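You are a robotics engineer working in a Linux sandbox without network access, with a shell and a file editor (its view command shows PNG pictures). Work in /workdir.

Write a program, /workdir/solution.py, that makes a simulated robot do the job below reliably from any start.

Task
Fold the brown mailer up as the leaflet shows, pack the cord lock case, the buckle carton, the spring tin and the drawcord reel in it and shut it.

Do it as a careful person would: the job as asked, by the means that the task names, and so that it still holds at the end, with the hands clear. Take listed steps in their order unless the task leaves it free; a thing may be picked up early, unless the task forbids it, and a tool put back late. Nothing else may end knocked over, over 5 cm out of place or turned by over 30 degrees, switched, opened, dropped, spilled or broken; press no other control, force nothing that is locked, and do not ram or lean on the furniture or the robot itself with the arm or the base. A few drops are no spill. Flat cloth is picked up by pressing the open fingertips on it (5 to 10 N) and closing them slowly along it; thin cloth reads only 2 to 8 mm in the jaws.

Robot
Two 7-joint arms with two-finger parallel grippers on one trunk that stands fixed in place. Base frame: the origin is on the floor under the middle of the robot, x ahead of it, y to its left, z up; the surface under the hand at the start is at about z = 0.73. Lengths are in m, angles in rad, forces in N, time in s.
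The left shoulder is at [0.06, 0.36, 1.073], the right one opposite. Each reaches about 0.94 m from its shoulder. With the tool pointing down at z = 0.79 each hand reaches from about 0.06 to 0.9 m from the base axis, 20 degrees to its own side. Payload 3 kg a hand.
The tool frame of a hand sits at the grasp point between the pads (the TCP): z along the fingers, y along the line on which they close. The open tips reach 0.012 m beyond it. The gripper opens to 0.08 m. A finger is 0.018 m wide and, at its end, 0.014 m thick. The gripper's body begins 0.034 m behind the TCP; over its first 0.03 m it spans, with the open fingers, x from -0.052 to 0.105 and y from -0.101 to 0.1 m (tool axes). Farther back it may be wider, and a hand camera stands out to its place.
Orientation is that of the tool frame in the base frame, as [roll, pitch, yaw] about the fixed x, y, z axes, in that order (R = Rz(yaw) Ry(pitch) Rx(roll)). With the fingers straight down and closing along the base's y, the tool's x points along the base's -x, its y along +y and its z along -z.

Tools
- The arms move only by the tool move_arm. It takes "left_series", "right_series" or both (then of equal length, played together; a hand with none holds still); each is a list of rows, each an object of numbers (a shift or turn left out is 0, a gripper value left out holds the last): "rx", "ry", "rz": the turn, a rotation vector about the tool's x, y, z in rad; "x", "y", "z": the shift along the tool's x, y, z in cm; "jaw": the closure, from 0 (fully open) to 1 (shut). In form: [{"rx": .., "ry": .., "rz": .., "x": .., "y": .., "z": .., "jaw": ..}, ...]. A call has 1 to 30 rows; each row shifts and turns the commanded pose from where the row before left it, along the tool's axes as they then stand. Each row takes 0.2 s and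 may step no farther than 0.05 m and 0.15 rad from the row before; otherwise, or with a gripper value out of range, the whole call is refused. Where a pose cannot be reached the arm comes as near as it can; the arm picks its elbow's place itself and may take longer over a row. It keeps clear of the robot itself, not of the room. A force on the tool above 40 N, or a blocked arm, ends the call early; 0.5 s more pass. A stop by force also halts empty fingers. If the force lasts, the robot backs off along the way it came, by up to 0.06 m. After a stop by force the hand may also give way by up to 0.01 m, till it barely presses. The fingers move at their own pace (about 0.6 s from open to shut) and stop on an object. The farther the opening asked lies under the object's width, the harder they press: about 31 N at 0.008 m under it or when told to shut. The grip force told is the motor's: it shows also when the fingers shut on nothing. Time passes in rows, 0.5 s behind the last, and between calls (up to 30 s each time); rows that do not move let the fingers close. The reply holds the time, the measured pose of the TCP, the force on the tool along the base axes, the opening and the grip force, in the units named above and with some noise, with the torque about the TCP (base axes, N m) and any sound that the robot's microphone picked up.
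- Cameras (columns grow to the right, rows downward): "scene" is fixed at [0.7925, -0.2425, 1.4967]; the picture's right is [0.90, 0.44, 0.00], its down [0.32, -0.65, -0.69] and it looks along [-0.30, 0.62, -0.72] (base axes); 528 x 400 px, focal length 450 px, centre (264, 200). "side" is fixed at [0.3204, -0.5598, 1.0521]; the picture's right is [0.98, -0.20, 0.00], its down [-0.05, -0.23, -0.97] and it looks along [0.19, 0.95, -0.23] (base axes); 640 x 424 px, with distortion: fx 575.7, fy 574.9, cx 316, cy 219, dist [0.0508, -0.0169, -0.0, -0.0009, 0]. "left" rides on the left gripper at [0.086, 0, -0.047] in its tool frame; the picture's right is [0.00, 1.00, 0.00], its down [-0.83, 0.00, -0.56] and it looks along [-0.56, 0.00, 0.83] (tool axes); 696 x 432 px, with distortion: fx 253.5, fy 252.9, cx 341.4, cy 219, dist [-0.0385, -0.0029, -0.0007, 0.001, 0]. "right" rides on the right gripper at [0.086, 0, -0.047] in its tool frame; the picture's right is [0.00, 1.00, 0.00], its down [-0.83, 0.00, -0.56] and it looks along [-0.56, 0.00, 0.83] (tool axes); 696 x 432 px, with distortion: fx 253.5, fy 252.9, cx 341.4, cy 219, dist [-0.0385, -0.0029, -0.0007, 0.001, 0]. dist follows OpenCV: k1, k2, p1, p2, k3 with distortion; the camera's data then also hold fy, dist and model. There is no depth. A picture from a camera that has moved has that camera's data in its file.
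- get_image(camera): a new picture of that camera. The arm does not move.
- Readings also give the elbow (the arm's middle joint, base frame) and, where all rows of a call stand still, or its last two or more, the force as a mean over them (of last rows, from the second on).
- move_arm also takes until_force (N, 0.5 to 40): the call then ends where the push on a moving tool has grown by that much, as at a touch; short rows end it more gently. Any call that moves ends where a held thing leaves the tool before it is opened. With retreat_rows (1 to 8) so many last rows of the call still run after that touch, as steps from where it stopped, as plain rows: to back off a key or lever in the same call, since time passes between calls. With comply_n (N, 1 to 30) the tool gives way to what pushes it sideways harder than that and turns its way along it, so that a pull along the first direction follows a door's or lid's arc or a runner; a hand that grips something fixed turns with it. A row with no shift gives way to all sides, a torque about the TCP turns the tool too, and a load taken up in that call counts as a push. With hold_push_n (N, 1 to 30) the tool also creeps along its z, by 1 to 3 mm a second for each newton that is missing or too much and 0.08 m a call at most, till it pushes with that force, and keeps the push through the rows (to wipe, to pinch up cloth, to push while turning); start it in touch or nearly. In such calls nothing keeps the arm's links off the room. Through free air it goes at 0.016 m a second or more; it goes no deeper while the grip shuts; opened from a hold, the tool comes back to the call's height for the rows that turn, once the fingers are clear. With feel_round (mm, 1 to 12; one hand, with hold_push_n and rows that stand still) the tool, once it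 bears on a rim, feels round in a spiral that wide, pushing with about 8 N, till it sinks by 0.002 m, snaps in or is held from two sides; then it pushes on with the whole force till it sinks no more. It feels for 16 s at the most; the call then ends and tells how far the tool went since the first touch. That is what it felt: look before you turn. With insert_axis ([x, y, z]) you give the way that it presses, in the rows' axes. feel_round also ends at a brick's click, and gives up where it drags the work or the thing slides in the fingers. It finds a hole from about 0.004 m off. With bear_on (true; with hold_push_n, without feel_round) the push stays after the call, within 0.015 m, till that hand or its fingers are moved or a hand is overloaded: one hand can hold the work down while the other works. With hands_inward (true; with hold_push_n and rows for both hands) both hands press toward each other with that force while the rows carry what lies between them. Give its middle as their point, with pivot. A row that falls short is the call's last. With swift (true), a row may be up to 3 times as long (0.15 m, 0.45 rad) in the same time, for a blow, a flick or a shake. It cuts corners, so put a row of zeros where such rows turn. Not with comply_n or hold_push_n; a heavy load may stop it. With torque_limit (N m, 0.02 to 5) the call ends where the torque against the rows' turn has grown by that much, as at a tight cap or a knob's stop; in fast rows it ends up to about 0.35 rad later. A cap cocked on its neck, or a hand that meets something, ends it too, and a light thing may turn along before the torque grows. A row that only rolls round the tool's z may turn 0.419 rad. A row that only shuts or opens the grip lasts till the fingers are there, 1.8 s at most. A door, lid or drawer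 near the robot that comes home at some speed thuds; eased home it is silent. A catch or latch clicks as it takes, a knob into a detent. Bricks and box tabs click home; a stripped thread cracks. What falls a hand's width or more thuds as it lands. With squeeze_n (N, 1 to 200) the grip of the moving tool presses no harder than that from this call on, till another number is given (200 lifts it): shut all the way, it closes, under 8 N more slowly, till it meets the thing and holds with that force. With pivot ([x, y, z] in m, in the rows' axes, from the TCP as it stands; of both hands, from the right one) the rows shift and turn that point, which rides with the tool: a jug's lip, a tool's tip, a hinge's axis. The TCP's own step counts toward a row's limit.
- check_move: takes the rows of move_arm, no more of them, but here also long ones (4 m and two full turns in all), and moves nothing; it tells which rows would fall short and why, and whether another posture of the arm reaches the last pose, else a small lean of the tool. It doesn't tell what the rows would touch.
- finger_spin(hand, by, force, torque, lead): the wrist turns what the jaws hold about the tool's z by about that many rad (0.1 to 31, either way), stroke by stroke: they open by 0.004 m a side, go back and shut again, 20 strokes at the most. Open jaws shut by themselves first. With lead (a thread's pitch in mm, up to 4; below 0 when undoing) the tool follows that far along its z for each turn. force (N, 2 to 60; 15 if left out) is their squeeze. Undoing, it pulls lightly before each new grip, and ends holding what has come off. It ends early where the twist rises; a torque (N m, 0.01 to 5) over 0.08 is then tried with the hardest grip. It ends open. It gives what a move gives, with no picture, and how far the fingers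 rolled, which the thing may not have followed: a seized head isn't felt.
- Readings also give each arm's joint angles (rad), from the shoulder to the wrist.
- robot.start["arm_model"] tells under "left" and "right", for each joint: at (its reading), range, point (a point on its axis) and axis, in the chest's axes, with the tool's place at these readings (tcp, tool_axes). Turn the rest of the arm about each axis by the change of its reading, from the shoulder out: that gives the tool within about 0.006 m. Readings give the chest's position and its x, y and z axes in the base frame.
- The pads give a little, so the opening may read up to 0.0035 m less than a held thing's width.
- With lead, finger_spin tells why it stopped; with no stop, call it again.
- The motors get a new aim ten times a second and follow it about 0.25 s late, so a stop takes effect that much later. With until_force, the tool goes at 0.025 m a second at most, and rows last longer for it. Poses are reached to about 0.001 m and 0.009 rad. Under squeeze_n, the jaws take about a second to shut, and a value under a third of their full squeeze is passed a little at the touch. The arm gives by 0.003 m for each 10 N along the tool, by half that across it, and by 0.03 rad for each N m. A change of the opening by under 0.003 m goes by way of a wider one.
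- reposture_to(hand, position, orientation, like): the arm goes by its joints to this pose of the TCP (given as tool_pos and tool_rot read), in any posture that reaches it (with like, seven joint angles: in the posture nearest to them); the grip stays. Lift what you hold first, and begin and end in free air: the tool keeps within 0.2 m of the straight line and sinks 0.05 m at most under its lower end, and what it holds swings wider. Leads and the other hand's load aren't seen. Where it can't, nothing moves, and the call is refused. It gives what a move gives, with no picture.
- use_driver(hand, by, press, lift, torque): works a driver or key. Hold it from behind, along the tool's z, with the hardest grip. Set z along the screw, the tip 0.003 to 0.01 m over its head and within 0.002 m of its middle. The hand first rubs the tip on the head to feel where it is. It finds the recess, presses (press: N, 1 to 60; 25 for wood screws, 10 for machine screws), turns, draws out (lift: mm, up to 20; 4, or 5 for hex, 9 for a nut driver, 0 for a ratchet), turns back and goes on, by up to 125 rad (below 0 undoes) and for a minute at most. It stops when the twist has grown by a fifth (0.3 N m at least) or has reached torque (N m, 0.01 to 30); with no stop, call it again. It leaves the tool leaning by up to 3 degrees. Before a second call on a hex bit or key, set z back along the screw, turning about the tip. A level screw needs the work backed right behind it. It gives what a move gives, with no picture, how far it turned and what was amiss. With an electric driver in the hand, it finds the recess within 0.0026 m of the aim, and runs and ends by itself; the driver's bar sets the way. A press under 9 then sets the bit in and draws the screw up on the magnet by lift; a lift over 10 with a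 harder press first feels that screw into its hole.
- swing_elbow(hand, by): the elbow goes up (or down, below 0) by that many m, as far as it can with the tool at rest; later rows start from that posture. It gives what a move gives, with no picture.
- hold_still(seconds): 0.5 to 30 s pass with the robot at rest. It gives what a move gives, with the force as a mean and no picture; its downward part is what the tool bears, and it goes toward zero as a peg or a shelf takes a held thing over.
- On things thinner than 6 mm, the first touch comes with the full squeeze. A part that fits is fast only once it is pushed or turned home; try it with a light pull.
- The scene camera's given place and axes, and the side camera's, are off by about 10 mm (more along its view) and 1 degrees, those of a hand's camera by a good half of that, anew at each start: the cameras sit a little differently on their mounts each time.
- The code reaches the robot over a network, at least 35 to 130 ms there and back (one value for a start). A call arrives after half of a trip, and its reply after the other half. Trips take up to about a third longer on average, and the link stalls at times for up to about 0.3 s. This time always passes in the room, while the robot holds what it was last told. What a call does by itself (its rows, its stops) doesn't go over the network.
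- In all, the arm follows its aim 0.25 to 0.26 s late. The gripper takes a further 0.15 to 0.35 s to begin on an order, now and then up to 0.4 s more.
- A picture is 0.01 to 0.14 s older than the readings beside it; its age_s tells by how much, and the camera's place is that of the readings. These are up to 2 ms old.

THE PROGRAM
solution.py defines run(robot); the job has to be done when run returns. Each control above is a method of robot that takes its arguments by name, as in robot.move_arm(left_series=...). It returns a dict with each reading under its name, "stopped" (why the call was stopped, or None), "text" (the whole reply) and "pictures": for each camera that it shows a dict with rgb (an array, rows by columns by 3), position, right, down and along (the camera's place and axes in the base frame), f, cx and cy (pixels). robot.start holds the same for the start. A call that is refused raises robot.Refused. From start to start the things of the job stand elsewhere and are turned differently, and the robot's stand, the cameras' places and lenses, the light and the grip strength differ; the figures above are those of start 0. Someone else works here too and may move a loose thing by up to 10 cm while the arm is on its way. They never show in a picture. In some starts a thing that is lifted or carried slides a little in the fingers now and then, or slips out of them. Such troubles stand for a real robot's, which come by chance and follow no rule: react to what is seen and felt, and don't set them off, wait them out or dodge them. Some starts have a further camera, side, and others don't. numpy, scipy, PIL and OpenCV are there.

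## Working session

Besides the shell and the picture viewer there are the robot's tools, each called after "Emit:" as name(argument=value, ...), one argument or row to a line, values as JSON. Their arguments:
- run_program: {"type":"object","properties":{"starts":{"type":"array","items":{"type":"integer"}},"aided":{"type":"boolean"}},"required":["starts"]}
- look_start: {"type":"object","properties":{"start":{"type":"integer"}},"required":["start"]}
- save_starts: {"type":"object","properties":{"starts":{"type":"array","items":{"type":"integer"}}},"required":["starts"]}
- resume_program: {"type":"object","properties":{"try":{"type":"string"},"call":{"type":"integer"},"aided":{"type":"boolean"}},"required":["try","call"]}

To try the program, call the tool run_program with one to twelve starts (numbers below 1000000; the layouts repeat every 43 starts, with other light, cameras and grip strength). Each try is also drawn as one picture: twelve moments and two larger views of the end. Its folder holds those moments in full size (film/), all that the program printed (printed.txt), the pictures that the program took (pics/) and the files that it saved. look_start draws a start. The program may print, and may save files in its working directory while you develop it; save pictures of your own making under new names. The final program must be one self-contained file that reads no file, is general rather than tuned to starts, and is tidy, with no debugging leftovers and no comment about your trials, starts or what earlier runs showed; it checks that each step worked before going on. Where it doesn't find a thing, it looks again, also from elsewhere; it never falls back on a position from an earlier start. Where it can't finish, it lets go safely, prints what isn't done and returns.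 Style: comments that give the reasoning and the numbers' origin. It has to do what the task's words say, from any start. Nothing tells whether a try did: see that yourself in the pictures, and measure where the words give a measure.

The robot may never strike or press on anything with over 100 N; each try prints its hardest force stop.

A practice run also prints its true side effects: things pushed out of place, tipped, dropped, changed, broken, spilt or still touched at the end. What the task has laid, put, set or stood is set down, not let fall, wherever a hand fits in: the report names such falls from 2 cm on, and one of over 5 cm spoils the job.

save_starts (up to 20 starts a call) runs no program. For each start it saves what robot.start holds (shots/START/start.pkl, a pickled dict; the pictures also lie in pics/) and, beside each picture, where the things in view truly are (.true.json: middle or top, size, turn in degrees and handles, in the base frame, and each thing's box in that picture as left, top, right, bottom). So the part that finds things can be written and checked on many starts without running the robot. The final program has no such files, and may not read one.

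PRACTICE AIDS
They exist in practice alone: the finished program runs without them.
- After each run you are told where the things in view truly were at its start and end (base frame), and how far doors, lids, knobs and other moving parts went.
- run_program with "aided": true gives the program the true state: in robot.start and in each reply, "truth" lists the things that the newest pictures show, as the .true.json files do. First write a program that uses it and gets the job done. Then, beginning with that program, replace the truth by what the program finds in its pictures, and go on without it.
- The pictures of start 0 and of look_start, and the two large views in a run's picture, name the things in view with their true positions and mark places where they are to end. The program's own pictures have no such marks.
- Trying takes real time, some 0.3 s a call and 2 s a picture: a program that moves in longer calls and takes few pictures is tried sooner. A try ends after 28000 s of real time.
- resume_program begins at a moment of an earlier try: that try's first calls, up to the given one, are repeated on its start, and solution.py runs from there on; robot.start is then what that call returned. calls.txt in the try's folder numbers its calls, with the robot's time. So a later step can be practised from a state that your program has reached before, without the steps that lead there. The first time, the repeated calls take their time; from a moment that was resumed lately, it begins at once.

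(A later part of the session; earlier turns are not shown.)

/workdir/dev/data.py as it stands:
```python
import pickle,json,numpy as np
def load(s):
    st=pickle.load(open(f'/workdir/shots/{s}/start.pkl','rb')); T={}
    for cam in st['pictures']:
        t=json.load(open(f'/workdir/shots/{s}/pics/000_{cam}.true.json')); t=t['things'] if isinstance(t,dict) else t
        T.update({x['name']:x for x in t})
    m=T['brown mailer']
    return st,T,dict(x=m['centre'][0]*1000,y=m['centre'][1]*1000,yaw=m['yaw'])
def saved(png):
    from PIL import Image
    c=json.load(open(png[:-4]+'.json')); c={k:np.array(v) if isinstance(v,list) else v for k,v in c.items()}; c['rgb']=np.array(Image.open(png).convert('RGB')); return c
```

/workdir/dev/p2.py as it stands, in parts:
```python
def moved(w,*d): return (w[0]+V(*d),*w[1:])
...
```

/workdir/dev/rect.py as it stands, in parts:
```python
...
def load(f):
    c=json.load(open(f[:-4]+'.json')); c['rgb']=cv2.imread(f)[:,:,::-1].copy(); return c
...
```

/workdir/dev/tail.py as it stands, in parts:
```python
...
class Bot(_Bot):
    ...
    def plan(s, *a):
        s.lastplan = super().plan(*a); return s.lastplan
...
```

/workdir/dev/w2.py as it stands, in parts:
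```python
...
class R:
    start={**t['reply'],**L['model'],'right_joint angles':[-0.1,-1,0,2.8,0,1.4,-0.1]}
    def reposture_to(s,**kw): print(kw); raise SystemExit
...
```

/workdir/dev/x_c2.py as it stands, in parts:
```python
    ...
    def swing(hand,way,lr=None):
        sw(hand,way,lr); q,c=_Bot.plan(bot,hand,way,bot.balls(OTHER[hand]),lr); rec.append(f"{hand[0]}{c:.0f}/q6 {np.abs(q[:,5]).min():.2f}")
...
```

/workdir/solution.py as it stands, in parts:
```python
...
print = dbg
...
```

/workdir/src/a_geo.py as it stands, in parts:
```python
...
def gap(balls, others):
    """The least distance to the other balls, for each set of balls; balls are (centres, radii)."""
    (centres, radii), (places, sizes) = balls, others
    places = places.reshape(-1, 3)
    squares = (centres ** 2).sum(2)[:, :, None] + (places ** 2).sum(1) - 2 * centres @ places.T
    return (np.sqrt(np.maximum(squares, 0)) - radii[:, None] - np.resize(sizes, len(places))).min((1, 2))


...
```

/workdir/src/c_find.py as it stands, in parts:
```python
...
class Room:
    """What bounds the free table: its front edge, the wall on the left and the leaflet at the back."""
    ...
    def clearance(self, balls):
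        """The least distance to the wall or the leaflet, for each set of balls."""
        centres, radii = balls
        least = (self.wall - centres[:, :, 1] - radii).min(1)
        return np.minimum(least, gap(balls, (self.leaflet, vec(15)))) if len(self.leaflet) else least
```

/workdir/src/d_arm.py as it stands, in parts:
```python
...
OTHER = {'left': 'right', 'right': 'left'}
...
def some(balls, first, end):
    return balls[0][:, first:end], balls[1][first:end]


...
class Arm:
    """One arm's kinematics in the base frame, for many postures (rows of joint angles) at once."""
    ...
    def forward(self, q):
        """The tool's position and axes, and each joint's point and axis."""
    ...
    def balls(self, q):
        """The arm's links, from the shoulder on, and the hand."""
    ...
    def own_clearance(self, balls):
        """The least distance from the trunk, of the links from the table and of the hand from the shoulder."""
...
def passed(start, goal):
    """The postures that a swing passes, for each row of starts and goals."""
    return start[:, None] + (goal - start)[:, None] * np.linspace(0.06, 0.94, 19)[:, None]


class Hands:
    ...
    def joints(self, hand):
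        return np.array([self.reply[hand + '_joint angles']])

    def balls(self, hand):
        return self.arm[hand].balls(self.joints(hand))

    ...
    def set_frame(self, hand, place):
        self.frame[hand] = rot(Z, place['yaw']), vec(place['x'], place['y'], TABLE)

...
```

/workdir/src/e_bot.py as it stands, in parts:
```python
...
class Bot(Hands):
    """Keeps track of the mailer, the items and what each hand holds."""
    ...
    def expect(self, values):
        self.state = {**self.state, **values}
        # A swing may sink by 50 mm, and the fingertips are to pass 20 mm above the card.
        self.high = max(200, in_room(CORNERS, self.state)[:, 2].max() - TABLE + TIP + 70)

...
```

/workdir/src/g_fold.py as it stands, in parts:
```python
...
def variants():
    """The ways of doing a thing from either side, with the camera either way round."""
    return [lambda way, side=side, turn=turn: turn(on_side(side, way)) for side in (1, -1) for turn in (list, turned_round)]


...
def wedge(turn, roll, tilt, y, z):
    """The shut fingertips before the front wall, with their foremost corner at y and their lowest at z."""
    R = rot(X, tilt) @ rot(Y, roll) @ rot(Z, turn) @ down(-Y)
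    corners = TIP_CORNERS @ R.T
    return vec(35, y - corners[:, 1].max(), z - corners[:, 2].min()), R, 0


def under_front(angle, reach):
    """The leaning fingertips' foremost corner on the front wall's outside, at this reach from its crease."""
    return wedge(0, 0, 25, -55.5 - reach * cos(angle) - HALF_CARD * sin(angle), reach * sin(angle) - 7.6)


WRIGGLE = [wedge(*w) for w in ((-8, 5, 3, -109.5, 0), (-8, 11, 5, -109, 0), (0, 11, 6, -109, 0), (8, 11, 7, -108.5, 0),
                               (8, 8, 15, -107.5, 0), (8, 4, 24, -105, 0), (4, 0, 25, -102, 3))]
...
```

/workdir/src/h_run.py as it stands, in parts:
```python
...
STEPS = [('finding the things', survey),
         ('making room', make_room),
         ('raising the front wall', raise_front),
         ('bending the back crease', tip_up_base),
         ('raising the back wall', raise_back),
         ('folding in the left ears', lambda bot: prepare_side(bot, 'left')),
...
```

```bash
cd /workdir/dev; cat > w3.py <<'E'
import glob,pickle,sys,os
exec(''.join(open(f).read() for f in sorted(glob.glob('/workdir/src/[a-z]_*.py'))))
np.set_printoptions(precision=0,suppress=True,linewidth=220)
def show(run,ql,qr):
    L=pickle.load(open(f'/workdir/runs/{run}/log.pkl','rb')); s=L['model']; A={h:Arm(s['arm_model'][h],s['chest position'],s['chest axes']) for h in OTHER}
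    (cl,r),(cr,_)=A['left'].balls(np.array([ql],float)),A['right'].balls(np.array([qr],float))
    D=np.linalg.norm(cl[0][:,None]-cr[0],axis=2)-r[:,None]-r
    for k in np.argsort(D.ravel())[:5]: i,j=np.unravel_index(k,D.shape); print('  left',i,cl[0,i],'right',j,cr[0,j],round(D[i,j]))
    for h,q,c in(('left',ql,cl),('right',qr,cr)):
        p,R,P,Dd=A[h].forward(np.array([q],float)); print(h,'tcp',p[0],'elbow',P[0,3],'wrist',P[0,5],'own',A[h].own_clearance((c,r)))
show('075_start134',[.8,-.3,-.1,2.5,0,1,-1.8],[0.19,1.29,0.88,1.26,-0.58,1.51,-2.46])
show('075_start113',[-0.79,0.81,1.04,2.64,1.18,-0.36,-2.31],[0.23,0.9,0.55,1.8,0.05,0.5,-1.58])
E
python3 w3.py; sed -n 44,48p ../runs/075_start134/calls.txt; ls ../runs/075_start134/film ../runs/075_start134/pics | tr '\n' ' ' | cut -c1-900
```

```text
  left 25 [ 429.   23. 1077.] right 15 [ 481.   15. 1026.] 3
  left 26 [ 431.   23. 1101.] right 15 [ 481.   15. 1026.] 15
  left 38 [ 407.   51. 1037.] right 15 [ 481.   15. 1026.] 16
  left 23 [ 407.   54. 1079.] right 15 [ 481.   15. 1026.] 29
  left 24 [ 408.   54. 1103.] right 15 [ 481.   15. 1026.] 37
left tcp [ 379.   87. 1028.] elbow [  56.  377. 1399.] wrist [ 326.  141. 1239.] own [199.]
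right tcp [473.  95. 748.] elbow [ 361. -237. 1110.] wrist [555.  67. 956.] own [130.]
  left 12 [410. 228. 975.] right 13 [458.  37. 971.] 87
  left 29 [431. 241. 816.] right 29 [507. 125. 832.] 96
  left 29 [431. 241. 816.] right 36 [515. 114. 768.] 115
  left 16 [361. 248. 962.] right 13 [458.  37. 971.] 118
  left 29 [431. 241. 816.] right 38 [477.  89. 772.] 121
left tcp [423. 254. 745.] elbow [ 292.  493. 1261.] wrist [361. 248. 962.] own [123.]
right tcp [513. 117. 761.] elbow [ 334. -252. 1214.] wrist [484.  -5. 948.] own [119.]
44 70.3 s move_arm
45 73.2 s reposture_to
46 75.6 s reposture_to
47 78.0 s move_arm
48 79.5 s move_arm
../runs/075_start134/film: 00_0s.png 01_40s.png 02_63s.png 03_99s.png 04_136s.png 05_188s.png 06_235s.png 07_327s.png 08_408s.png 09_567s.png 10_663s.png 11_767s.png  ../runs/075_start134/pics: 000_left.json 000_left.png 000_right.json 000_right.png 000_scene.json 000_scene.png 000_side.json 000_side.png 001_left.json 001_left.png 002_right.json 002_right.png 005_right.json 005_right.png 007_right.json 007_right.png 010_right.json 010_right.png 012_left.json 012_left.png 015_left.json 015_left.png 017_left.json 017_left.png 021_left.json 021_left.png 035_left.json 035_left.png 048_right.json 048_right.png 068_left.json 068_left.png 069_right.json 069_right.png 072_left.json 072_left.png 082_right.json 082_right.png 097_right.json 097_right.png 104_right.json 104_right.png 114_right.json 114_right.png 118_left.json 118_left.png 123_right.json 123_right.png 138_right.json 138_right.png 140
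```

```bash
cd /workdir/dev; cat > w4.py <<'E'
import glob,pickle,sys,os
exec(''.join(open(f).read() for f in sorted(glob.glob('/workdir/src/[a-z]_*.py'))))
np.set_printoptions(precision=2,suppress=True,linewidth=220)
L=pickle.load(open('/workdir/runs/075_start134/log.pkl','rb')); t=[t for t in L['taken'] if t['n']==38][0]; k=[k for k in L['looks'] if k['n']==38][0]
class R:
    start={**t['reply'],**L['model'],'right_joint angles':[0.19,1.29,0.88,1.26,-0.58,1.51,-2.46]}
    def reposture_to(s,**kw): raise SystemExit
bot=Bot(R()); m=L['marks'][2]; room=Room.__new__(Room); room.__dict__=m['room']; m['room']=room; [m.pop(x) for x in('T','n','aim')]; bot.__dict__.update(m); bot.expect(k['got'])
d=bot.detour
def det(hand,goal,others):
    r=d(hand,goal,others); print(bot.joints(hand),r); a=bot.arm[hand]
    for rr in (r,goal[None]):
        q=np.vstack([passed(x[None],y[None])[0] for x,y in zip(np.vstack([bot.joints(hand),rr]),rr)])[::2]
        print(np.c_[q,a.forward(q)[0].round(),gap(a.balls(q),others).round()])
    return r
bot.detour=det
push = [under_front(14, 68)] + [under_front(a, 42) for a in range(22, 108, 5)]
work = [wedge(-8, 0, 2, -124, 20), *WRIGGLE, push[8], push[-1], under_front(30, 85)]
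bot.set_frame('left',bot.state)
for v in variants(): print(bot.plan('left',v(work))[1],bot.plan('left',v(work),bot.balls('right'))[1])
v=min(variants()[:2],key=lambda v:bot.plan('left',v(work))[1]); bot.swing('left',v(work))
E
python3 w4.py
```

```text
28.960437701820382 28.960437701820382
7.413346692526217 9.028674248220037
121.590535725242 121.590535725242
19.818443624068866 19.86782045810566
[[ 1.56  0.48 -1.82  2.61  0.68  0.78 -2.39]] [[ 1.26 -0.5  -0.98  2.22 -0.24  1.5  -1.62]
 [ 0.47 -0.17  0.48  2.65  0.13  0.64 -2.05]]
[[   1.54    0.42   -1.77    2.59    0.63    0.83   -2.35  458.    471.    919.    223.  ]
 [   1.51    0.32   -1.69    2.55    0.54    0.9    -2.27  460.    434.    908.    203.  ]
 [   1.48    0.23   -1.61    2.51    0.45    0.97   -2.2   460.    397.    906.    164.  ]
 [   1.45    0.13   -1.53    2.47    0.36    1.04   -2.12  460.    364.    912.    131.  ]
 [   1.42    0.03   -1.44    2.43    0.27    1.11   -2.04  460.    336.    926.    107.  ]
 [   1.39   -0.06   -1.36    2.4     0.18    1.18   -1.97  460.    312.    947.     83.  ]
 [   1.36   -0.16   -1.28    2.36    0.09    1.25   -1.89  461.    295.    973.     69.  ]
 [   1.33   -0.25   -1.2     2.32   -0.      1.32   -1.82  462.    284.   1004.     70.  ]
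 [   1.3    -0.35   -1.12    2.28   -0.09    1.39   -1.74  463.    280.   1040.     88.  ]
 [   1.28   -0.45   -1.03    2.24   -0.18    1.46   -1.67  464.    282.   1078.    117.  ]
 [   1.17   -0.47   -0.82    2.27   -0.2     1.4    -1.67  458.    245.   1107.    108.  ]
 [   1.09   -0.43   -0.68    2.31   -0.16    1.32   -1.71  450.    209.   1104.     84.  ]
 [   1.02   -0.4    -0.54    2.35   -0.13    1.24   -1.75  439.    175.   1095.     65.  ]
 [   0.94   -0.37   -0.39    2.39   -0.09    1.15   -1.79  427.    143.   1081.     50.  ]
 [   0.86   -0.33   -0.25    2.44   -0.05    1.07   -1.83  412.    114.   1062.     21.  ]
 [   0.79   -0.3    -0.11    2.48   -0.02    0.98   -1.88  396.     89.   1039.      7.  ]
 [   0.71   -0.27    0.04    2.52    0.02    0.9    -1.92  377.     67.   1013.      9.  ]
 [   0.63   -0.24    0.18    2.56    0.05    0.82   -1.96  357.     50.    987.     17.  ]
 [   0.55   -0.2     0.32    2.61    0.09    0.73   -2.    335.     36.    959.     11.  ]]
[[  1.49   0.44  -1.69   2.61   0.65   0.78  -2.37 452.   468.   901.   205.  ]
 [  1.39   0.38  -1.46   2.62   0.59   0.76  -2.34 443.   421.   864.   160.  ]
 [  1.28   0.31  -1.24   2.62   0.54   0.75  -2.3  432.   369.   838.   110.  ]
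 [  1.17   0.25  -1.01   2.63   0.49   0.73  -2.27 420.   314.   826.    45.  ]
 [  1.07   0.19  -0.78   2.63   0.43   0.72  -2.24 408.   260.   825.   -10.  ]
 [  0.96   0.12  -0.56   2.63   0.38   0.7   -2.2  395.   207.   834.     0.  ]
 [  0.85   0.06  -0.33   2.64   0.32   0.69  -2.17 381.   158.   851.   -12.  ]
 [  0.75  -0.    -0.11   2.64   0.27   0.68  -2.14 364.   114.   873.    18.  ]
 [  0.64  -0.06   0.12   2.65   0.22   0.66  -2.1  345.    75.   897.     9.  ]
 [  0.53  -0.13   0.34   2.65   0.16   0.65  -2.07 323.    42.   919.    23.  ]]
```

```bash
cd /workdir/dev; cat > x_c3.py <<'E'
def raise_front(bot):
    push = [under_front(14, 68)] + [under_front(a, 42) for a in range(22, 108, 5)]
    work = [wedge(-8, 0, 2, -124, 20), *WRIGGLE, push[8], push[-1], under_front(30, 85)]
    np.set_printoptions(precision=2)
    for hand in OTHER:
        bot.set_frame(hand,bot.state); a=bot.arm[hand]
        for dx in (0,35,-70,-105):
          for i,v in enumerate(variants()):
            q,c=bot.plan(hand,v([moved(w,dx) for w in work]))
            if c<32:
                b=a.balls(q); sl=np.minimum(q-a.low,a.high-q)
                print('  ',hand,dx,i,f'{c:.1f} slack {sl.min():.2f}@',*np.unravel_index(sl.argmin(),sl.shape),f'q6 {np.abs(q[:,5]).min():.2f} jump {np.abs(np.diff(q,axis=0)).max():.2f} own {a.own_clearance(b).min():.0f} room {bot.room.clearance(some(b,5,-3)).min():.0f}',q[4],q[11])
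STEPS[2]=('front',raise_front); STEPS[1]=('n',lambda b:0)
E
LAST=2 X=x_c3.py python3 mock2.py 27 8 5 30 13 25 19; python3 - <<'E'
import pickle,numpy as np
L=pickle.load(open('/workdir/runs/075_start134/log.pkl','rb')); print(np.round(L['model']['arm_model']['left']['range'],2).tolist())
E
```

```text
   left 0 2 16.1 slack 0.11@ 17 3 q6 0.04 jump 0.76 own 79 room 69 [ 0.47  0.41 -0.05  2.63  0.87  0.16 -1.3 ] [-0.11  0.41  0.48  2.49  2.16  0.1  -2.83]
   left 35 2 13.1 slack 0.18@ 17 3 q6 0.02 jump 0.73 own 99 room 81 [ 0.46  0.43 -0.12  2.57  0.8   0.21 -1.3 ] [-0.2   0.44  0.53  2.46  1.94  0.08 -2.68]
   right 0 0 14.6 slack 0.00@ 9 6 q6 0.72 jump 0.30 own 134 room 215 [ 0.44  1.    0.71  1.74 -1.05  0.78 -3.43] [ 0.5   1.04  0.8   1.57 -1.11  1.32 -3.57]
   right 0 1 0.3 slack 0.83@ 10 1 q6 0.42 jump 0.24 own 44 room 215 [ 0.96  0.8   0.12  1.8  -0.36  0.51 -0.65] [ 1.12  0.82  0.01  1.63 -0.46  0.99 -0.71]
   right 0 3 0.4 slack 0.57@ 9 1 q6 0.78 jump 0.22 own 36 room 175 [ 1.01  1.01  0.03  1.34 -0.05  0.89 -1.23] [ 1.22  1.01 -0.19  1.3  -0.25  1.08 -0.91]
   right 35 0 14.4 slack 0.00@ 18 6 q6 0.66 jump 0.28 own 135 room 234 [ 0.45  0.93  0.69  1.86 -1.06  0.71 -3.36] [ 0.6   0.89  0.64  1.72 -0.96  1.18 -3.55]
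   right 35 1 0.3 slack 0.90@ 10 1 q6 0.37 jump 0.24 own 42 room 234 [ 0.98  0.74  0.12  1.93 -0.39  0.45 -0.59] [ 1.13  0.74  0.02  1.76 -0.47  0.94 -0.66]
   right -70 0 21.1 slack 0.00@ 4 6 q6 0.53 jump 0.24 own -1 room 176 [ 1.28  0.97 -0.27  1.51  0.23  0.64  2.08] [ 1.45  1.08 -0.52  1.3   0.09  1.07  2.07]
   right -70 1 0.4 slack 0.63@ 10 1 q6 0.54 jump 0.25 own 54 room 176 [ 0.94  0.95  0.12  1.51 -0.31  0.65 -0.76] [ 1.08  1.   -0.    1.29 -0.42  1.11 -0.83]
   right -70 3 0.4 slack 0.79@ 9 1 q6 0.63 jump 0.18 own 18 room 215 [ 1.04  0.84  0.05  1.68 -0.06  0.72 -1.17] [ 1.28  0.82 -0.18  1.64 -0.29  0.95 -0.81]
   right -105 3 0.5 slack 0.87@ 9 1 q6 0.59 jump 0.17 own 46 room 234 [ 0.86  0.79  0.25  1.82 -0.3   0.68 -0.99] [ 1.11  0.74  0.05  1.76 -0.49  0.95 -0.65]
27 X353/488 Y84 sim 18 cpu 3 []  
   right 0 1 1.0 slack 0.86@ 5 5 q6 0.29 jump 0.27 own 56 room 266 [ 0.81  0.75  0.33  1.98 -0.68  0.43 -0.91] [ 1.06  0.69  0.16  1.9  -0.83  0.76 -0.87]
   right 0 3 0.5 slack 0.76@ 5 1 q6 0.69 jump 0.21 own 20 room 202 [ 0.96  0.92  0.26  1.55 -0.36  0.8  -1.46] [ 1.21  0.84 -0.    1.61 -0.62  0.82 -1.05]
   right 35 1 1.2 slack 0.90@ 5 5 q6 0.33 jump 0.30 own 92 room 298 [ 0.63  0.74  0.49  2.08 -0.94  0.45 -0.73] [ 0.84  0.66  0.37  2.02 -1.02  0.81 -0.74]
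   right 35 2 26.2 slack 0.00@ 9 6 q6 0.75 jump 0.19 own -8 room 166 [ 1.09  1.01  0.13  1.36 -0.21  0.88  1.58] [ 1.34  0.94 -0.16  1.44 -0.41  0.85  1.95]
   right 35 3 1.0 slack 0.64@ 5 1 q6 0.77 jump 0.19 own 15 room 170 [ 0.99  1.03  0.25  1.35 -0.34  0.9  -1.49] [ 1.21  0.94  0.    1.43 -0.58  0.89 -1.11]
   right -70 0 17.8 slack 0.00@ 14 6 q6 0.36 jump 0.21 own 4 room 198 [ 0.96  0.87  0.23  1.71 -0.45  0.53  2.04] [ 1.26  0.84 -0.06  1.62 -0.56  0.8   2.06]
   right -70 1 0.8 slack 0.83@ 10 1 q6 0.37 jump 0.21 own 16 room 202 [ 1.    0.86  0.19  1.71 -0.39  0.52 -1.14] [ 1.24  0.84 -0.04  1.62 -0.58  0.81 -1.07]
   right -70 3 0.5 slack 0.93@ 5 1 q6 0.54 jump 0.27 own 31 room 266 [ 0.91  0.77  0.27  1.88 -0.41  0.65 -1.4 ] [ 1.21  0.68 -0.01  1.91 -0.7   0.7  -0.94]
   right -105 0 13.8 slack 0.00@ 14 6 q6 0.45 jump 0.19 own 15 room 166 [ 0.99  0.95  0.22  1.54 -0.4   0.61  1.99] [ 1.21  0.94  0.01  1.43 -0.59  0.89  2.03]
   right -105 1 1.0 slack 0.71@ 10 1 q6 0.53 jump 0.19 own 50 room 170 [ 0.82  1.    0.43  1.52 -0.67  0.68 -1.02] [ 1.02  0.96  0.26  1.41 -0.82  0.98 -1.01]
   right -105 3 0.5 slack 0.89@ 1 3 q6 0.48 jump 0.30 own 38 room 298 [ 0.88  0.7   0.29  2.01 -0.44  0.58 -1.36] [ 1.2   0.61 -0.    2.04 -0.76  0.66 -0.87]
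8 X420/490 Y78 sim 18 cpu 2 []  
   left 0 0 26.0 slack 0.07@ 17 6 q6 0.05 jump 0.45 own -7 room 102 [ 1.1   0.44 -0.16  2.56 -0.01  0.22  1.21] [ 1.83  0.56 -0.84  2.63 -0.38  0.08  1.85]
   left 0 1 3.4 slack 0.34@ 17 3 q6 0.19 jump 0.48 own 101 room 177 [ 0.6   0.46  0.22  2.52 -0.65  0.29 -1.46] [ 1.07  0.37 -0.22  2.52 -1.24  0.36 -0.68]
   left 0 3 15.9 slack 0.12@ 17 3 q6 0.05 jump 0.79 own 92 room 118 [ 0.46  0.44  0.12  2.61 -1.67  0.05 -0.38] [ 0.83  0.28 -0.05  2.67 -1.55  0.38 -0.47]
   left 35 0 20.8 slack 0.00@ 10 6 q6 0.14 jump 0.30 own 5 room 193 [ 1.    0.48 -0.07  2.45 -0.14  0.29  1.32] [ 1.67  0.54 -0.71  2.51 -0.55  0.17  1.97]
   left 35 1 1.7 slack 0.45@ 17 3 q6 0.29 jump 0.48 own 114 room 207 [ 0.49  0.53  0.35  2.4  -0.72  0.39 -1.41] [ 0.89  0.41  0.    2.42 -1.21  0.45 -0.73]
   left -70 1 11.0 slack 0.14@ 17 3 q6 0.06 jump 0.59 own 92 room 99 [ 0.65  0.38  0.07  2.7  -0.77  0.16 -1.41] [ 1.19  0.3  -0.4   2.67 -1.49  0.29 -0.48]
   left -70 3 9.4 slack 0.34@ 17 3 q6 0.03 jump 0.61 own 103 room 184 [ 0.41  0.5   0.29  2.51 -1.26  0.15 -0.72] [ 0.79  0.37  0.06  2.51 -1.33  0.45 -0.64]
   left -105 1 25.0 slack 0.04@ 17 3 q6 0.01 jump 0.91 own 59 room 59 [ 0.66  0.35 -0.01  2.77 -0.94  0.11 -1.31] [ 1.14  0.26 -0.4   2.74 -1.66  0.3  -0.36]
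   left -105 2 22.6 slack 0.00@ 4 6 q6 0.04 jump 0.34 own 6 room 193 [ 0.71  0.5   0.09  2.48 -0.78  0.08  2.08] [ 1.62  0.52 -0.67  2.5  -0.65  0.19  2.04]
   left -105 3 5.9 slack 0.42@ 7 5 q6 0.07 jump 0.37 own 19 room 198 [ 0.74  0.5   0.06  2.49 -0.72  0.07 -1.11] [ 1.52  0.49 -0.6   2.48 -0.79  0.23 -1.  ]
   right 0 0 23.5 slack 0.00@ 8 6 q6 0.03 jump 0.62 own 119 room 322 [ 0.33  0.6   0.46  2.4  -1.04  0.22  1.48] [ 0.01  0.69  0.85  2.37 -1.89  0.63  2.04]
   right 0 1 16.7 slack 0.00@ 2 0 q6 0.64 jump 0.41 own 116 room 294 [ 2.84 -1.08 -2.09  2.34 -1.59  0.78 -1.45] [ 2.82 -1.07 -1.99  2.41 -2.03  1.   -1.26]
   right 0 3 8.6 slack 0.49@ 17 3 q6 0.41 jump 0.80 own 91 room 322 [ 0.34  0.75  0.69  2.19 -1.1   0.63 -1.78] [ 0.57  0.58  0.44  2.24 -1.65  0.45 -1.06]
   right 35 0 23.4 slack 0.00@ 8 6 q6 0.01 jump 0.61 own 119 room 309 [ 0.23  0.59  0.47  2.44 -1.11  0.2   1.48] [-0.09  0.66  0.86  2.42 -1.96  0.6   2.04]
   right 35 1 18.0 slack 0.00@ 2 0 q6 0.48 jump 0.51 own 118 room 282 [ 2.86 -0.91 -2.19  2.4  -1.53  0.61 -1.49] [ 2.82 -0.89 -2.07  2.45 -2.01  0.82 -1.21]
   right 35 2 28.6 slack 0.00@ 10 6 q6 0.03 jump 0.68 own 3 room 362 [ 0.9   0.62  0.21  2.17 -0.56  0.43  1.07] [ 1.43  0.59 -0.38  2.22 -1.11  0.1   1.86]
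   right 35 3 5.8 slack 0.59@ 17 3 q6 0.49 jump 0.66 own 93 room 335 [ 0.38  0.81  0.72  2.11 -1.09  0.69 -1.76] [ 0.59  0.63  0.49  2.17 -1.58  0.51 -1.1 ]
   right -70 0 17.4 slack 0.00@ 9 6 q6 0.17 jump 0.39 own 96 room 341 [ 0.38  0.7   0.57  2.26 -1.06  0.34  1.59] [ 0.26  0.7   0.76  2.25 -1.75  0.64  2.04]
   right -70 1 10.2 slack 0.49@ 17 3 q6 0.22 jump 0.81 own 91 room 322 [ 0.32  0.73  0.63  2.25 -1.12  0.38 -1.52] [ 0.62  0.57  0.39  2.24 -1.63  0.42 -1.06]
   right -70 2 26.9 slack 0.00@ 1 0 q6 0.57 jump 0.58 own 120 room 324 [ 2.86 -1.18 -1.99  2.3  -1.6   1.09  1.44] [ 2.75 -1.21 -1.93  2.43 -2.08  1.13  1.82]
   right -70 3 15.7 slack 0.31@ 17 3 q6 0.28 jump 1.14 own 110 room 294 [ 0.28  0.63  0.59  2.34 -1.1   0.49 -1.85] [ 0.56  0.49  0.3   2.34 -1.82  0.32 -0.96]
   right -105 1 7.7 slack 0.58@ 17 3 q6 0.23 jump 0.70 own 88 room 335 [ 0.43  0.75  0.59  2.19 -1.04  0.39 -1.53] [ 0.77  0.58  0.3   2.17 -1.51  0.41 -1.1 ]
   right -105 3 17.0 slack 0.00@ 3 0 q6 0.58 jump 0.47 own 121 room 282 [ 2.86 -0.99 -2.09  2.36 -1.52  0.9  -1.74] [ 2.78 -0.95 -2.04  2.46 -2.03  0.88 -1.24]
5 X379/490 Y134 sim 18 cpu 3 []  
   left 0 0 11.1 slack 0.07@ 9 6 q6 0.29 jump 0.24 own 7 room 180 [ 1.09  0.55 -0.18  2.3   0.12  0.38  1.32] [ 1.59  0.6  -0.66  2.36 -0.25  0.33  1.9 ]
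   left 0 1 0.7 slack 0.62@ 1 3 q6 0.30 jump 0.34 own 76 room 178 [ 0.74  0.55  0.1   2.3  -0.3   0.4  -1.52] [ 1.19  0.5  -0.31  2.32 -0.73  0.44 -0.9 ]
   left 0 2 24.4 slack 0.00@ 4 6 q6 0.01 jump 0.32 own 3 room 86 [ 0.88  0.46 -0.1   2.6  -0.5  -0.01  2.08] [ 1.73  0.52 -0.78  2.58 -0.35  0.22  2.  ]
   left 0 3 6.8 slack 0.36@ 6 5 q6 0.02 jump 0.45 own 61 room 131 [ 0.75  0.47 -0.03  2.56 -0.82  0.03 -0.81] [ 1.33  0.41 -0.47  2.53 -0.86  0.34 -0.78]
   left 35 0 7.7 slack 0.12@ 9 6 q6 0.35 jump 0.23 own 7 room 194 [ 1.11  0.61 -0.2   2.18  0.15  0.45  1.31] [ 1.55  0.65 -0.62  2.25 -0.19  0.39  1.84]
   left 35 1 0.7 slack 0.74@ 1 3 q6 0.36 jump 0.32 own 73 room 187 [ 0.77  0.6   0.09  2.17 -0.25  0.46 -1.56] [ 1.18  0.55 -0.29  2.21 -0.65  0.48 -0.98]
   left 35 3 6.5 slack 0.25@ 7 5 q6 0.06 jump 0.42 own 16 room 72 [ 0.93  0.44 -0.21  2.67 -0.78 -0.08 -0.84] [ 1.65  0.43 -0.76  2.66 -0.71  0.22 -0.86]
   left -70 0 21.2 slack 0.00@ 16 6 q6 0.16 jump 0.32 own 4 room 86 [ 1.03  0.45 -0.14  2.53  0.02  0.25  1.39] [ 1.75  0.53 -0.79  2.59 -0.31  0.22  1.97]
   left -70 1 2.2 slack 0.38@ 1 3 q6 0.26 jump 0.47 own 124 room 146 [ 0.36  0.5   0.38  2.48 -0.77  0.36 -1.18] [ 0.72  0.37  0.11  2.49 -1.15  0.52 -0.59]
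   left -70 2 15.9 slack 0.13@ 16 6 q6 0.05 jump 0.30 own -0 room 179 [ 0.96  0.54 -0.09  2.41 -0.05  0.11  1.72] [ 1.66  0.63 -0.7   2.37 -0.14  0.33  1.82]
   left -70 3 1.9 slack 0.64@ 18 3 q6 0.39 jump 0.44 own 130 room 92 [ 0.03  0.73  0.69  2.28 -1.29  0.48 -0.56] [ 0.23  0.6   0.64  2.26 -1.28  0.82 -0.61]
   left -105 1 4.1 slack 0.27@ 1 3 q6 0.13 jump 0.37 own 99 room 105 [ 0.63  0.41  0.13  2.61 -0.55  0.23 -1.34] [ 1.13  0.33 -0.3   2.6  -1.09  0.38 -0.59]
   left -105 2 14.9 slack 0.05@ 16 6 q6 0.02 jump 0.25 own 27 room 189 [ 0.89  0.58 -0.03  2.29 -0.17  0.18  1.81] [ 1.45  0.62 -0.54  2.24 -0.34  0.41  1.95]
   left -105 3 1.6 slack 0.76@ 18 3 q6 0.29 jump 0.39 own 128 room 151 [ 0.23  0.7   0.53  2.2  -1.07  0.41 -0.71] [ 0.45  0.59  0.43  2.16 -1.13  0.75 -0.7 ]
   right 0 0 17.6 slack 0.05@ 9 5 q6 0.02 jump 0.53 own 67 room 223 [ 0.37  0.55  0.31  2.44 -0.56  0.14  0.68] [ 1.22  0.58 -0.44  2.55 -0.35 -0.39  0.6 ]
   right 0 1 16.0 slack 0.07@ 9 5 q6 0.00 jump 0.52 own 84 room 218 [ 0.46  0.53  0.25  2.46 -0.37  0.12 -2.6 ] [ 1.13  0.55 -0.31  2.56 -0.16 -0.38 -2.73]
   right 0 2 9.1 slack 0.17@ 10 5 q6 0.06 jump 0.48 own 11 room 264 [ 1.2   0.54 -0.2   2.39  0.    0.2   0.24] [ 1.38  0.58 -0.4   2.51 -0.12 -0.32  0.56]
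   right 0 3 11.6 slack 0.17@ 10 5 q6 0.05 jump 0.48 own 6 room 264 [ 1.13  0.53 -0.15  2.39 -0.12  0.21 -2.8 ] [ 1.43  0.6  -0.48  2.5  -0.28 -0.32 -2.43]
   right 35 0 15.8 slack 0.08@ 10 5 q6 0.00 jump 0.53 own 87 room 203 [ 0.48  0.51  0.2   2.49 -0.12  0.1   0.26] [ 0.83  0.53 -0.05  2.58  0.09 -0.4   0.05]
   right 35 1 15.9 slack 0.08@ 10 5 q6 0.00 jump 0.53 own 87 room 197 [ 0.47  0.51  0.21  2.48 -0.14  0.1  -2.86] [ 0.84  0.53 -0.06  2.58  0.07 -0.4  -3.07]
   right 35 2 21.2 slack 0.22@ 10 5 q6 0.01 jump 0.44 own -9 room 285 [ 1.27  0.55 -0.2   2.35  0.01  0.24  0.31] [ 1.49  0.6  -0.44  2.47 -0.13 -0.27  0.65]
   right 35 3 19.7 slack 0.38@ 17 3 q6 0.23 jump 1.27 own 106 room 285 [ 0.22  0.75  0.72  2.24 -1.2   0.6  -2.03] [ 0.4   0.6   0.49  2.25 -1.87  0.33 -1.21]
   right -70 0 16.0 slack 0.09@ 9 5 q6 0.02 jump 0.54 own 9 room 264 [ 0.5   0.58  0.33  2.39 -0.62  0.17  0.87] [ 1.48  0.62 -0.58  2.48 -0.48 -0.33  0.91]
   right -70 1 10.6 slack 0.13@ 9 5 q6 0.01 jump 0.48 own 28 room 262 [ 0.64  0.55  0.23  2.41 -0.35  0.13 -2.47] [ 1.39  0.58 -0.42  2.51 -0.15 -0.32 -2.55]
   right -70 2 11.8 slack 0.10@ 10 5 q6 0.10 jump 0.52 own 41 room 223 [ 1.15  0.52 -0.25  2.46  0.17  0.15 -0.02] [ 1.03  0.54 -0.17  2.56  0.04 -0.38  0.21]
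   right -70 3 12.0 slack 0.10@ 10 5 q6 0.10 jump 0.52 own 44 room 223 [ 1.12  0.52 -0.24  2.46  0.12  0.15 -3.13] [ 1.05  0.54 -0.21  2.56 -0.01 -0.38 -2.88]
   right -105 0 9.5 slack 0.17@ 9 5 q6 0.01 jump 0.45 own 11 room 285 [ 0.78  0.56  0.19  2.38 -0.22  0.14  0.64] [ 1.47  0.6  -0.4   2.47 -0.03 -0.27  0.56]
   right -105 1 12.1 slack 0.17@ 9 5 q6 0.00 jump 0.44 own 5 room 285 [ 0.73  0.56  0.22  2.38 -0.33  0.15 -2.42] [ 1.5   0.6  -0.46  2.47 -0.17 -0.27 -2.46]
   right -105 2 14.6 slack 0.08@ 10 5 q6 0.07 jump 0.53 own 59 room 203 [ 1.06  0.52 -0.24  2.47  0.17  0.13 -0.09] [ 0.87  0.53 -0.11  2.58  0.02 -0.4   0.13]
   right -105 3 14.8 slack 0.08@ 10 5 q6 0.07 jump 0.53 own 61 room 203 [ 1.05  0.51 -0.23  2.48  0.14  0.13 -3.21] [ 0.89  0.53 -0.13  2.58 -0.01 -0.4  -2.99]
30 X349/484 Y82 sim 18 cpu 3 []  
   left 0 0 6.0 slack 0.19@ 9 6 q6 0.27 jump 0.24 own 6 room 128 [ 1.08  0.58 -0.2   2.25  0.11  0.4   1.21] [ 1.58  0.64 -0.66  2.33 -0.22  0.29  1.77]
   left 0 1 0.8 slack 0.67@ 17 3 q6 0.37 jump 0.40 own 121 room 120 [ 0.5   0.61  0.31  2.22 -0.56  0.48 -1.45] [ 0.87  0.5  -0.03  2.25 -0.98  0.5  -0.86]
   left 0 2 19.0 slack 0.05@ 16 6 q6 0.01 jump 0.32 own 6 room 62 [ 0.8   0.48 -0.05  2.55 -0.43  0.01  1.87] [ 1.67  0.56 -0.77  2.55 -0.37  0.17  1.89]
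   left 0 3 5.4 slack 0.43@ 17 3 q6 0.07 jump 0.45 own 109 room 89 [ 0.52  0.5   0.14  2.49 -0.97  0.1  -0.86] [ 1.03  0.41 -0.24  2.46 -1.08  0.38 -0.75]
   left 35 0 5.0 slack 0.23@ 9 6 q6 0.33 jump 0.23 own 5 room 141 [ 1.1   0.64 -0.21  2.12  0.14  0.47  1.2 ] [ 1.54  0.69 -0.62  2.21 -0.17  0.35  1.73]
   left 35 1 0.7 slack 0.79@ 17 3 q6 0.43 jump 0.36 own 114 room 126 [ 0.55  0.66  0.29  2.1  -0.51  0.53 -1.49] [ 0.9   0.56 -0.04  2.14 -0.89  0.54 -0.93]
   left 35 3 8.8 slack 0.24@ 7 5 q6 0.00 jump 0.51 own 22 room 34 [ 0.71  0.46 -0.07  2.6  -0.91 -0.02 -0.9 ] [ 1.53  0.45 -0.72  2.6  -0.86  0.18 -0.88]
   left -70 0 15.4 slack 0.05@ 16 6 q6 0.14 jump 0.26 own 6 room 60 [ 1.03  0.48 -0.16  2.48  0.04  0.27  1.25] [ 1.68  0.56 -0.77  2.55 -0.35  0.17  1.88]
   left -70 1 2.0 slack 0.43@ 17 3 q6 0.28 jump 0.48 own 137 room 95 [ 0.37  0.52  0.36  2.43 -0.74  0.38 -1.34] [ 0.75  0.4   0.03  2.45 -1.2   0.47 -0.68]
   left -70 2 9.6 slack 0.12@ 16 6 q6 0.03 jump 0.30 own 21 room 125 [ 0.84  0.56 -0.01  2.35 -0.21  0.14  1.72] [ 1.52  0.61 -0.62  2.32 -0.33  0.3   1.85]
   left -70 3 2.9 slack 0.67@ 18 3 q6 0.23 jump 0.46 own 126 room 87 [ 0.21  0.67  0.52  2.26 -1.1   0.37 -0.8 ] [ 0.44  0.55  0.4   2.23 -1.21  0.68 -0.74]
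   left -105 1 3.3 slack 0.32@ 17 3 q6 0.18 jump 0.46 own 124 room 64 [ 0.49  0.45  0.22  2.55 -0.67  0.28 -1.39] [ 0.95  0.35 -0.19  2.55 -1.23  0.38 -0.64]
   left -105 2 8.0 slack 0.16@ 16 6 q6 0.04 jump 0.27 own 23 room 135 [ 0.87  0.61 -0.01  2.23 -0.14  0.2   1.67] [ 1.45  0.65 -0.55  2.2  -0.32  0.37  1.83]
   left -105 3 1.8 slack 0.80@ 18 3 q6 0.28 jump 0.38 own 125 room 100 [ 0.25  0.73  0.52  2.15 -1.02  0.42 -0.87] [ 0.48  0.61  0.39  2.11 -1.16  0.72 -0.8 ]
   right 0 0 14.6 slack 0.10@ 9 5 q6 0.01 jump 0.58 own 87 room 370 [ 0.49  0.53  0.21  2.45 -0.25  0.11  0.52] [ 1.1   0.56 -0.29  2.55 -0.03 -0.36  0.37]
   right 0 1 13.8 slack 0.09@ 9 5 q6 0.01 jump 0.51 own 78 room 354 [ 0.44  0.54  0.24  2.45 -0.37  0.12 -2.54] [ 1.15  0.57 -0.37  2.54 -0.15 -0.36 -2.65]
   right 0 2 8.2 slack 0.22@ 10 5 q6 0.01 jump 0.45 own 12 room 396 [ 1.16  0.55 -0.2   2.36  0.01  0.23  0.3 ] [ 1.38  0.6  -0.44  2.48 -0.13 -0.28  0.64]
   right 0 3 7.9 slack 0.22@ 10 5 q6 0.01 jump 0.45 own 14 room 389 [ 1.19  0.55 -0.22  2.36  0.06  0.23 -2.88] [ 1.36  0.59 -0.41  2.48 -0.05 -0.28 -2.57]
   right 35 0 18.2 slack 0.04@ 9 5 q6 0.02 jump 0.53 own 86 room 352 [ 0.25  0.55  0.32  2.45 -0.57  0.14  0.68] [ 1.11  0.58 -0.44  2.55 -0.36 -0.4   0.6 ]
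   right 35 1 14.8 slack 0.08@ 9 5 q6 0.01 jump 0.53 own 88 room 337 [ 0.45  0.51  0.2   2.48 -0.14  0.1  -2.79] [ 0.89  0.54 -0.14  2.57  0.08 -0.38 -2.98]
   right 35 2 18.1 slack 0.27@ 10 5 q6 0.04 jump 0.42 own -6 room 366 [ 1.22  0.57 -0.2   2.31  0.01  0.27  0.36] [ 1.47  0.62 -0.47  2.43 -0.13 -0.23  0.72]
   right 35 3 15.0 slack 0.43@ 17 3 q6 0.28 jump 1.09 own 128 room 366 [ 0.17  0.77  0.73  2.2  -1.18  0.64 -1.99] [ 0.36  0.61  0.5   2.23 -1.81  0.37 -1.22]
   right -70 0 8.7 slack 0.17@ 9 5 q6 0.01 jump 0.47 own 34 room 396 [ 0.67  0.55  0.19  2.39 -0.22  0.13  0.64] [ 1.36  0.59 -0.4   2.48 -0.03 -0.28  0.55]
   right -70 1 8.6 slack 0.16@ 9 5 q6 0.01 jump 0.45 own 28 room 389 [ 0.61  0.56  0.22  2.39 -0.33  0.14 -2.42] [ 1.39  0.6  -0.46  2.48 -0.16 -0.28 -2.46]
   right -70 2 9.8 slack 0.13@ 10 5 q6 0.11 jump 0.51 own 60 room 370 [ 1.02  0.52 -0.2   2.44 -0.    0.17  0.17] [ 1.14  0.56 -0.35  2.55 -0.13 -0.36  0.47]
   right -70 3 10.2 slack 0.12@ 10 5 q6 0.11 jump 0.51 own 56 room 354 [ 0.96  0.51 -0.16  2.43 -0.13  0.17 -2.87] [ 1.2   0.58 -0.44  2.54 -0.28 -0.36 -2.53]
   right -105 0 8.3 slack 0.21@ 9 5 q6 0.00 jump 0.42 own 13 room 366 [ 0.75  0.57  0.18  2.35 -0.2   0.15  0.69] [ 1.46  0.62 -0.44  2.43 -0.04 -0.23  0.64]
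   right -105 1 9.6 slack 0.21@ 9 5 q6 0.00 jump 0.45 own 9 room 366 [ 0.7   0.58  0.21  2.34 -0.31  0.16 -2.37] [ 1.48  0.62 -0.49  2.43 -0.19 -0.23 -2.37]
   right -105 2 12.3 slack 0.09@ 10 5 q6 0.10 jump 0.52 own 65 room 352 [ 1.03  0.52 -0.25  2.46  0.17  0.15 -0.03] [ 0.91  0.54 -0.17  2.57  0.04 -0.38  0.2 ]
   right -105 3 12.5 slack 0.09@ 10 5 q6 0.10 jump 0.52 own 68 room 337 [ 1.01  0.52 -0.24  2.46  0.12  0.15 -3.13] [ 0.94  0.54 -0.2   2.57 -0.   -0.38 -2.89]
13 X420/490 Y24 sim 18 cpu 3 []  
   left 0 0 12.1 slack 0.16@ 9 5 q6 0.03 jump 0.59 own 87 room 25 [ 0.34  0.47 -0.06  2.61  0.26 -0.03 -1.07] [-0.58  0.58  0.62  2.67 -0.2  -0.25 -0.83]
   left 0 1 20.8 slack 0.31@ 16 3 q6 0.57 jump 0.42 own -8 room 205 [-1.63 -0.96  2.14  2.46  1.64  0.68  1.21] [-1.71 -0.8   2.08  2.51  1.95  0.86  0.99]
   left 0 2 7.0 slack 0.34@ 16 3 q6 0.01 jump 0.36 own 97 room 29 [-0.17  0.53  0.22  2.39 -0.06  0.27 -0.74] [-0.68  0.64  0.71  2.51  0.14 -0.1  -1.22]
   left 0 3 14.3 slack 0.11@ 18 6 q6 0.46 jump 0.72 own 63 room 165 [-2.04 -0.85  2.24  2.28  1.3   0.76  1.52] [-2.19 -0.63  2.37  2.34  1.73  0.67  0.93]
   left 35 0 19.2 slack 0.08@ 9 5 q6 0.07 jump 0.65 own 67 room 23 [ 0.41  0.44 -0.05  2.68  0.26 -0.08 -1.  ] [-0.45  0.54  0.53  2.73 -0.29 -0.33 -0.69]
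   left 35 2 5.3 slack 0.50@ 17 3 q6 0.33 jump 0.67 own 137 room 145 [ 0.55  0.63 -0.43  2.24  0.82  0.48 -1.39] [ 0.18  0.51 -0.04  2.27  1.41  0.34 -2.17]
   left -70 0 6.9 slack 0.33@ 9 5 q6 0.02 jump 0.44 own 92 room 25 [ 0.24  0.52 -0.08  2.46  0.25  0.06 -1.18] [-0.68  0.64  0.69  2.51  0.04 -0.1  -1.14]
   left -70 1 14.6 slack 0.10@ 18 6 q6 0.38 jump 0.72 own 79 room 165 [-2.03 -0.81  2.33  2.33  1.4   0.51  1.2 ] [-2.19 -0.64  2.37  2.34  1.73  0.67  0.93]
   left -70 2 11.9 slack 0.16@ 16 3 q6 0.03 jump 0.62 own 91 room 30 [-0.15  0.47  0.27  2.56 -0.16  0.16 -0.57] [-0.6   0.59  0.67  2.67 -0.08 -0.25 -0.95]
   left -70 3 26.5 slack 0.31@ 17 3 q6 0.71 jump 0.46 own -13 room 205 [-1.7  -0.97  2.08  2.42  1.52  0.9   1.51] [-1.75 -0.76  2.11  2.51  1.93  0.82  0.97]
   left -105 0 6.3 slack 0.52@ 17 3 q6 0.27 jump 0.65 own 121 room 145 [ 0.89  0.75 -0.67  2.26  1.22  0.42 -1.89] [ 0.65  0.58 -0.54  2.26  1.58  0.57 -2.19]
   left -105 2 14.7 slack 0.17@ 17 3 q6 0.01 jump 0.78 own 99 room 130 [ 0.49  0.44 -0.11  2.57  0.82  0.2  -1.24] [-0.15  0.45  0.51  2.43  2.09  0.06 -2.76]
   right 35 0 11.8 slack 0.03@ 16 6 q6 0.56 jump 0.24 own 16 room 226 [ 1.32  1.04 -0.38  1.42  0.37  0.7   1.94] [ 1.43  1.14 -0.56  1.21  0.14  1.09  1.99]
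   right 35 1 0.4 slack 0.58@ 10 1 q6 0.56 jump 0.25 own 61 room 226 [ 0.91  0.99  0.13  1.43 -0.3   0.68 -0.84] [ 1.06  1.05 -0.01  1.2  -0.43  1.13 -0.89]
   right -105 2 19.3 slack 0.00@ 7 6 q6 0.83 jump 0.28 own 2 room 226 [ 1.07  1.07 -0.1   1.23  0.09  0.94  1.79] [ 1.54  1.23 -0.76  1.21  0.37  1.12  1.89]
   right -105 3 0.4 slack 0.51@ 9 1 q6 0.83 jump 0.23 own 46 room 226 [ 0.98  1.07  0.03  1.23 -0.05  0.94 -1.29] [ 1.18  1.05 -0.19  1.21 -0.25  1.1  -0.97]
25 X420/490 Y132 sim 18 cpu 3 []  
   left 0 0 18.7 slack 0.09@ 9 5 q6 0.03 jump 0.69 own 80 room 41 [ 0.5   0.46 -0.09  2.62  0.24 -0.03 -0.9 ] [-0.33  0.55  0.5   2.68 -0.23 -0.33 -0.64]
   left 0 2 6.7 slack 0.32@ 10 5 q6 0.03 jump 0.43 own 111 room 58 [ 0.19  0.5   0.04  2.42  0.34  0.25 -0.91] [-0.55  0.65  0.81  2.49  0.77 -0.18 -1.65]
   left 0 3 10.9 slack 0.18@ 18 6 q6 0.46 jump 0.72 own 30 room 215 [-1.86 -0.89  2.19  2.31  1.38  0.81  1.6 ] [-1.97 -0.68  2.28  2.38  1.83  0.69  1.  ]
   left 35 0 31.2 slack 0.01@ 9 5 q6 0.05 jump 0.77 own 58 room 33 [ 0.62  0.45 -0.08  2.66  0.52 -0.05 -1.05] [-0.3   0.55  0.58  2.74 -0.02 -0.4  -0.75]
   left 35 2 6.4 slack 0.38@ 16 3 q6 0.03 jump 0.31 own 102 room 55 [ 0.03  0.54  0.11  2.35  0.14  0.29 -0.82] [-0.55  0.64  0.7   2.45  0.44 -0.1  -1.39]
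   left 35 3 22.4 slack 0.01@ 18 6 q6 0.44 jump 0.75 own 76 room 194 [-2.05 -0.83  2.29  2.24  1.26  0.74  1.62] [-2.21 -0.63  2.45  2.3   1.72  0.61  0.99]
   left -70 0 7.0 slack 0.24@ 9 5 q6 0.01 jump 0.46 own 86 room 28 [ 0.29  0.51 -0.07  2.5   0.01  0.04 -0.86] [-0.52  0.61  0.56  2.54 -0.31 -0.18 -0.7 ]
   left -70 1 8.8 slack 0.21@ 18 6 q6 0.44 jump 0.65 own 39 room 215 [-1.83 -0.87  2.25  2.35  1.47  0.57  1.3 ] [-1.94 -0.7   2.26  2.38  1.84  0.71  1.01]
   left -70 2 15.4 slack 0.21@ 17 3 q6 0.02 jump 0.88 own 116 room 144 [ 0.56  0.46 -0.14  2.52  0.79  0.23 -1.14] [-0.08  0.49  0.5   2.35  2.14  0.02 -2.75]
   left -105 0 6.4 slack 0.32@ 9 5 q6 0.04 jump 0.43 own 87 room 23 [ 0.22  0.53 -0.05  2.42 -0.01  0.09 -0.9 ] [-0.58  0.65  0.61  2.47 -0.23 -0.11 -0.83]
   left -105 1 22.3 slack 0.01@ 18 6 q6 0.34 jump 0.75 own 89 room 194 [-2.04 -0.79  2.37  2.29  1.32  0.48  1.32] [-2.22 -0.62  2.45  2.3   1.72  0.6   0.99]
   left -105 2 18.9 slack 0.15@ 17 3 q6 0.01 jump 0.96 own 94 room 134 [ 0.58  0.43 -0.07  2.58  0.83  0.18 -1.11] [ 0.07  0.44  0.41  2.39  2.32  0.06 -2.85]
   right 0 0 10.0 slack 0.07@ 16 6 q6 0.50 jump 0.22 own 9 room 256 [ 1.29  0.98 -0.36  1.53  0.36  0.64  1.88] [ 1.43  1.08 -0.57  1.35  0.13  1.    1.95]
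   right 0 1 0.4 slack 0.67@ 10 1 q6 0.51 jump 0.23 own 71 room 256 [ 0.86  0.94  0.14  1.53 -0.32  0.63 -0.87] [ 1.02  0.97 -0.01  1.34 -0.46  1.05 -0.91]
   right 35 0 20.9 slack 0.00@ 1 6 q6 0.40 jump 0.22 own -1 room 276 [ 1.13  0.86 -0.14  1.7   0.05  0.53  2.08] [ 1.38  0.93 -0.42  1.54 -0.07  0.91  2.07]
   right 35 1 0.3 slack 0.77@ 10 1 q6 0.44 jump 0.23 own 66 room 276 [ 0.86  0.86  0.14  1.69 -0.35  0.55 -0.82] [ 1.04  0.88 -0.01  1.53 -0.48  0.98 -0.85]
   right -70 2 18.1 slack 0.00@ 8 6 q6 0.77 jump 0.27 own 4 room 256 [ 1.04  1.01 -0.08  1.35  0.07  0.88  1.75] [ 1.47  1.1  -0.62  1.35  0.19  1.    1.92]
   right -70 3 0.4 slack 0.61@ 9 1 q6 0.77 jump 0.20 own 50 room 256 [ 0.94  1.01  0.04  1.35 -0.07  0.88 -1.33] [ 1.16  0.98 -0.19  1.35 -0.28  1.01 -0.99]
   right -105 3 0.4 slack 0.73@ 9 1 q6 0.68 jump 0.18 own 41 room 276 [ 0.95  0.91  0.05  1.54 -0.08  0.79 -1.3 ] [ 1.19  0.88 -0.19  1.54 -0.31  0.94 -0.94]
19 X420/490 Y132 sim 21 cpu 4 []  
[[-2.86, 2.86], [-1.73, 1.73], [-2.86, 2.86], [0.1, 3.04], [-2.86, 2.86], [-0.58, 3.12], [-3.65, 2.08]]
```

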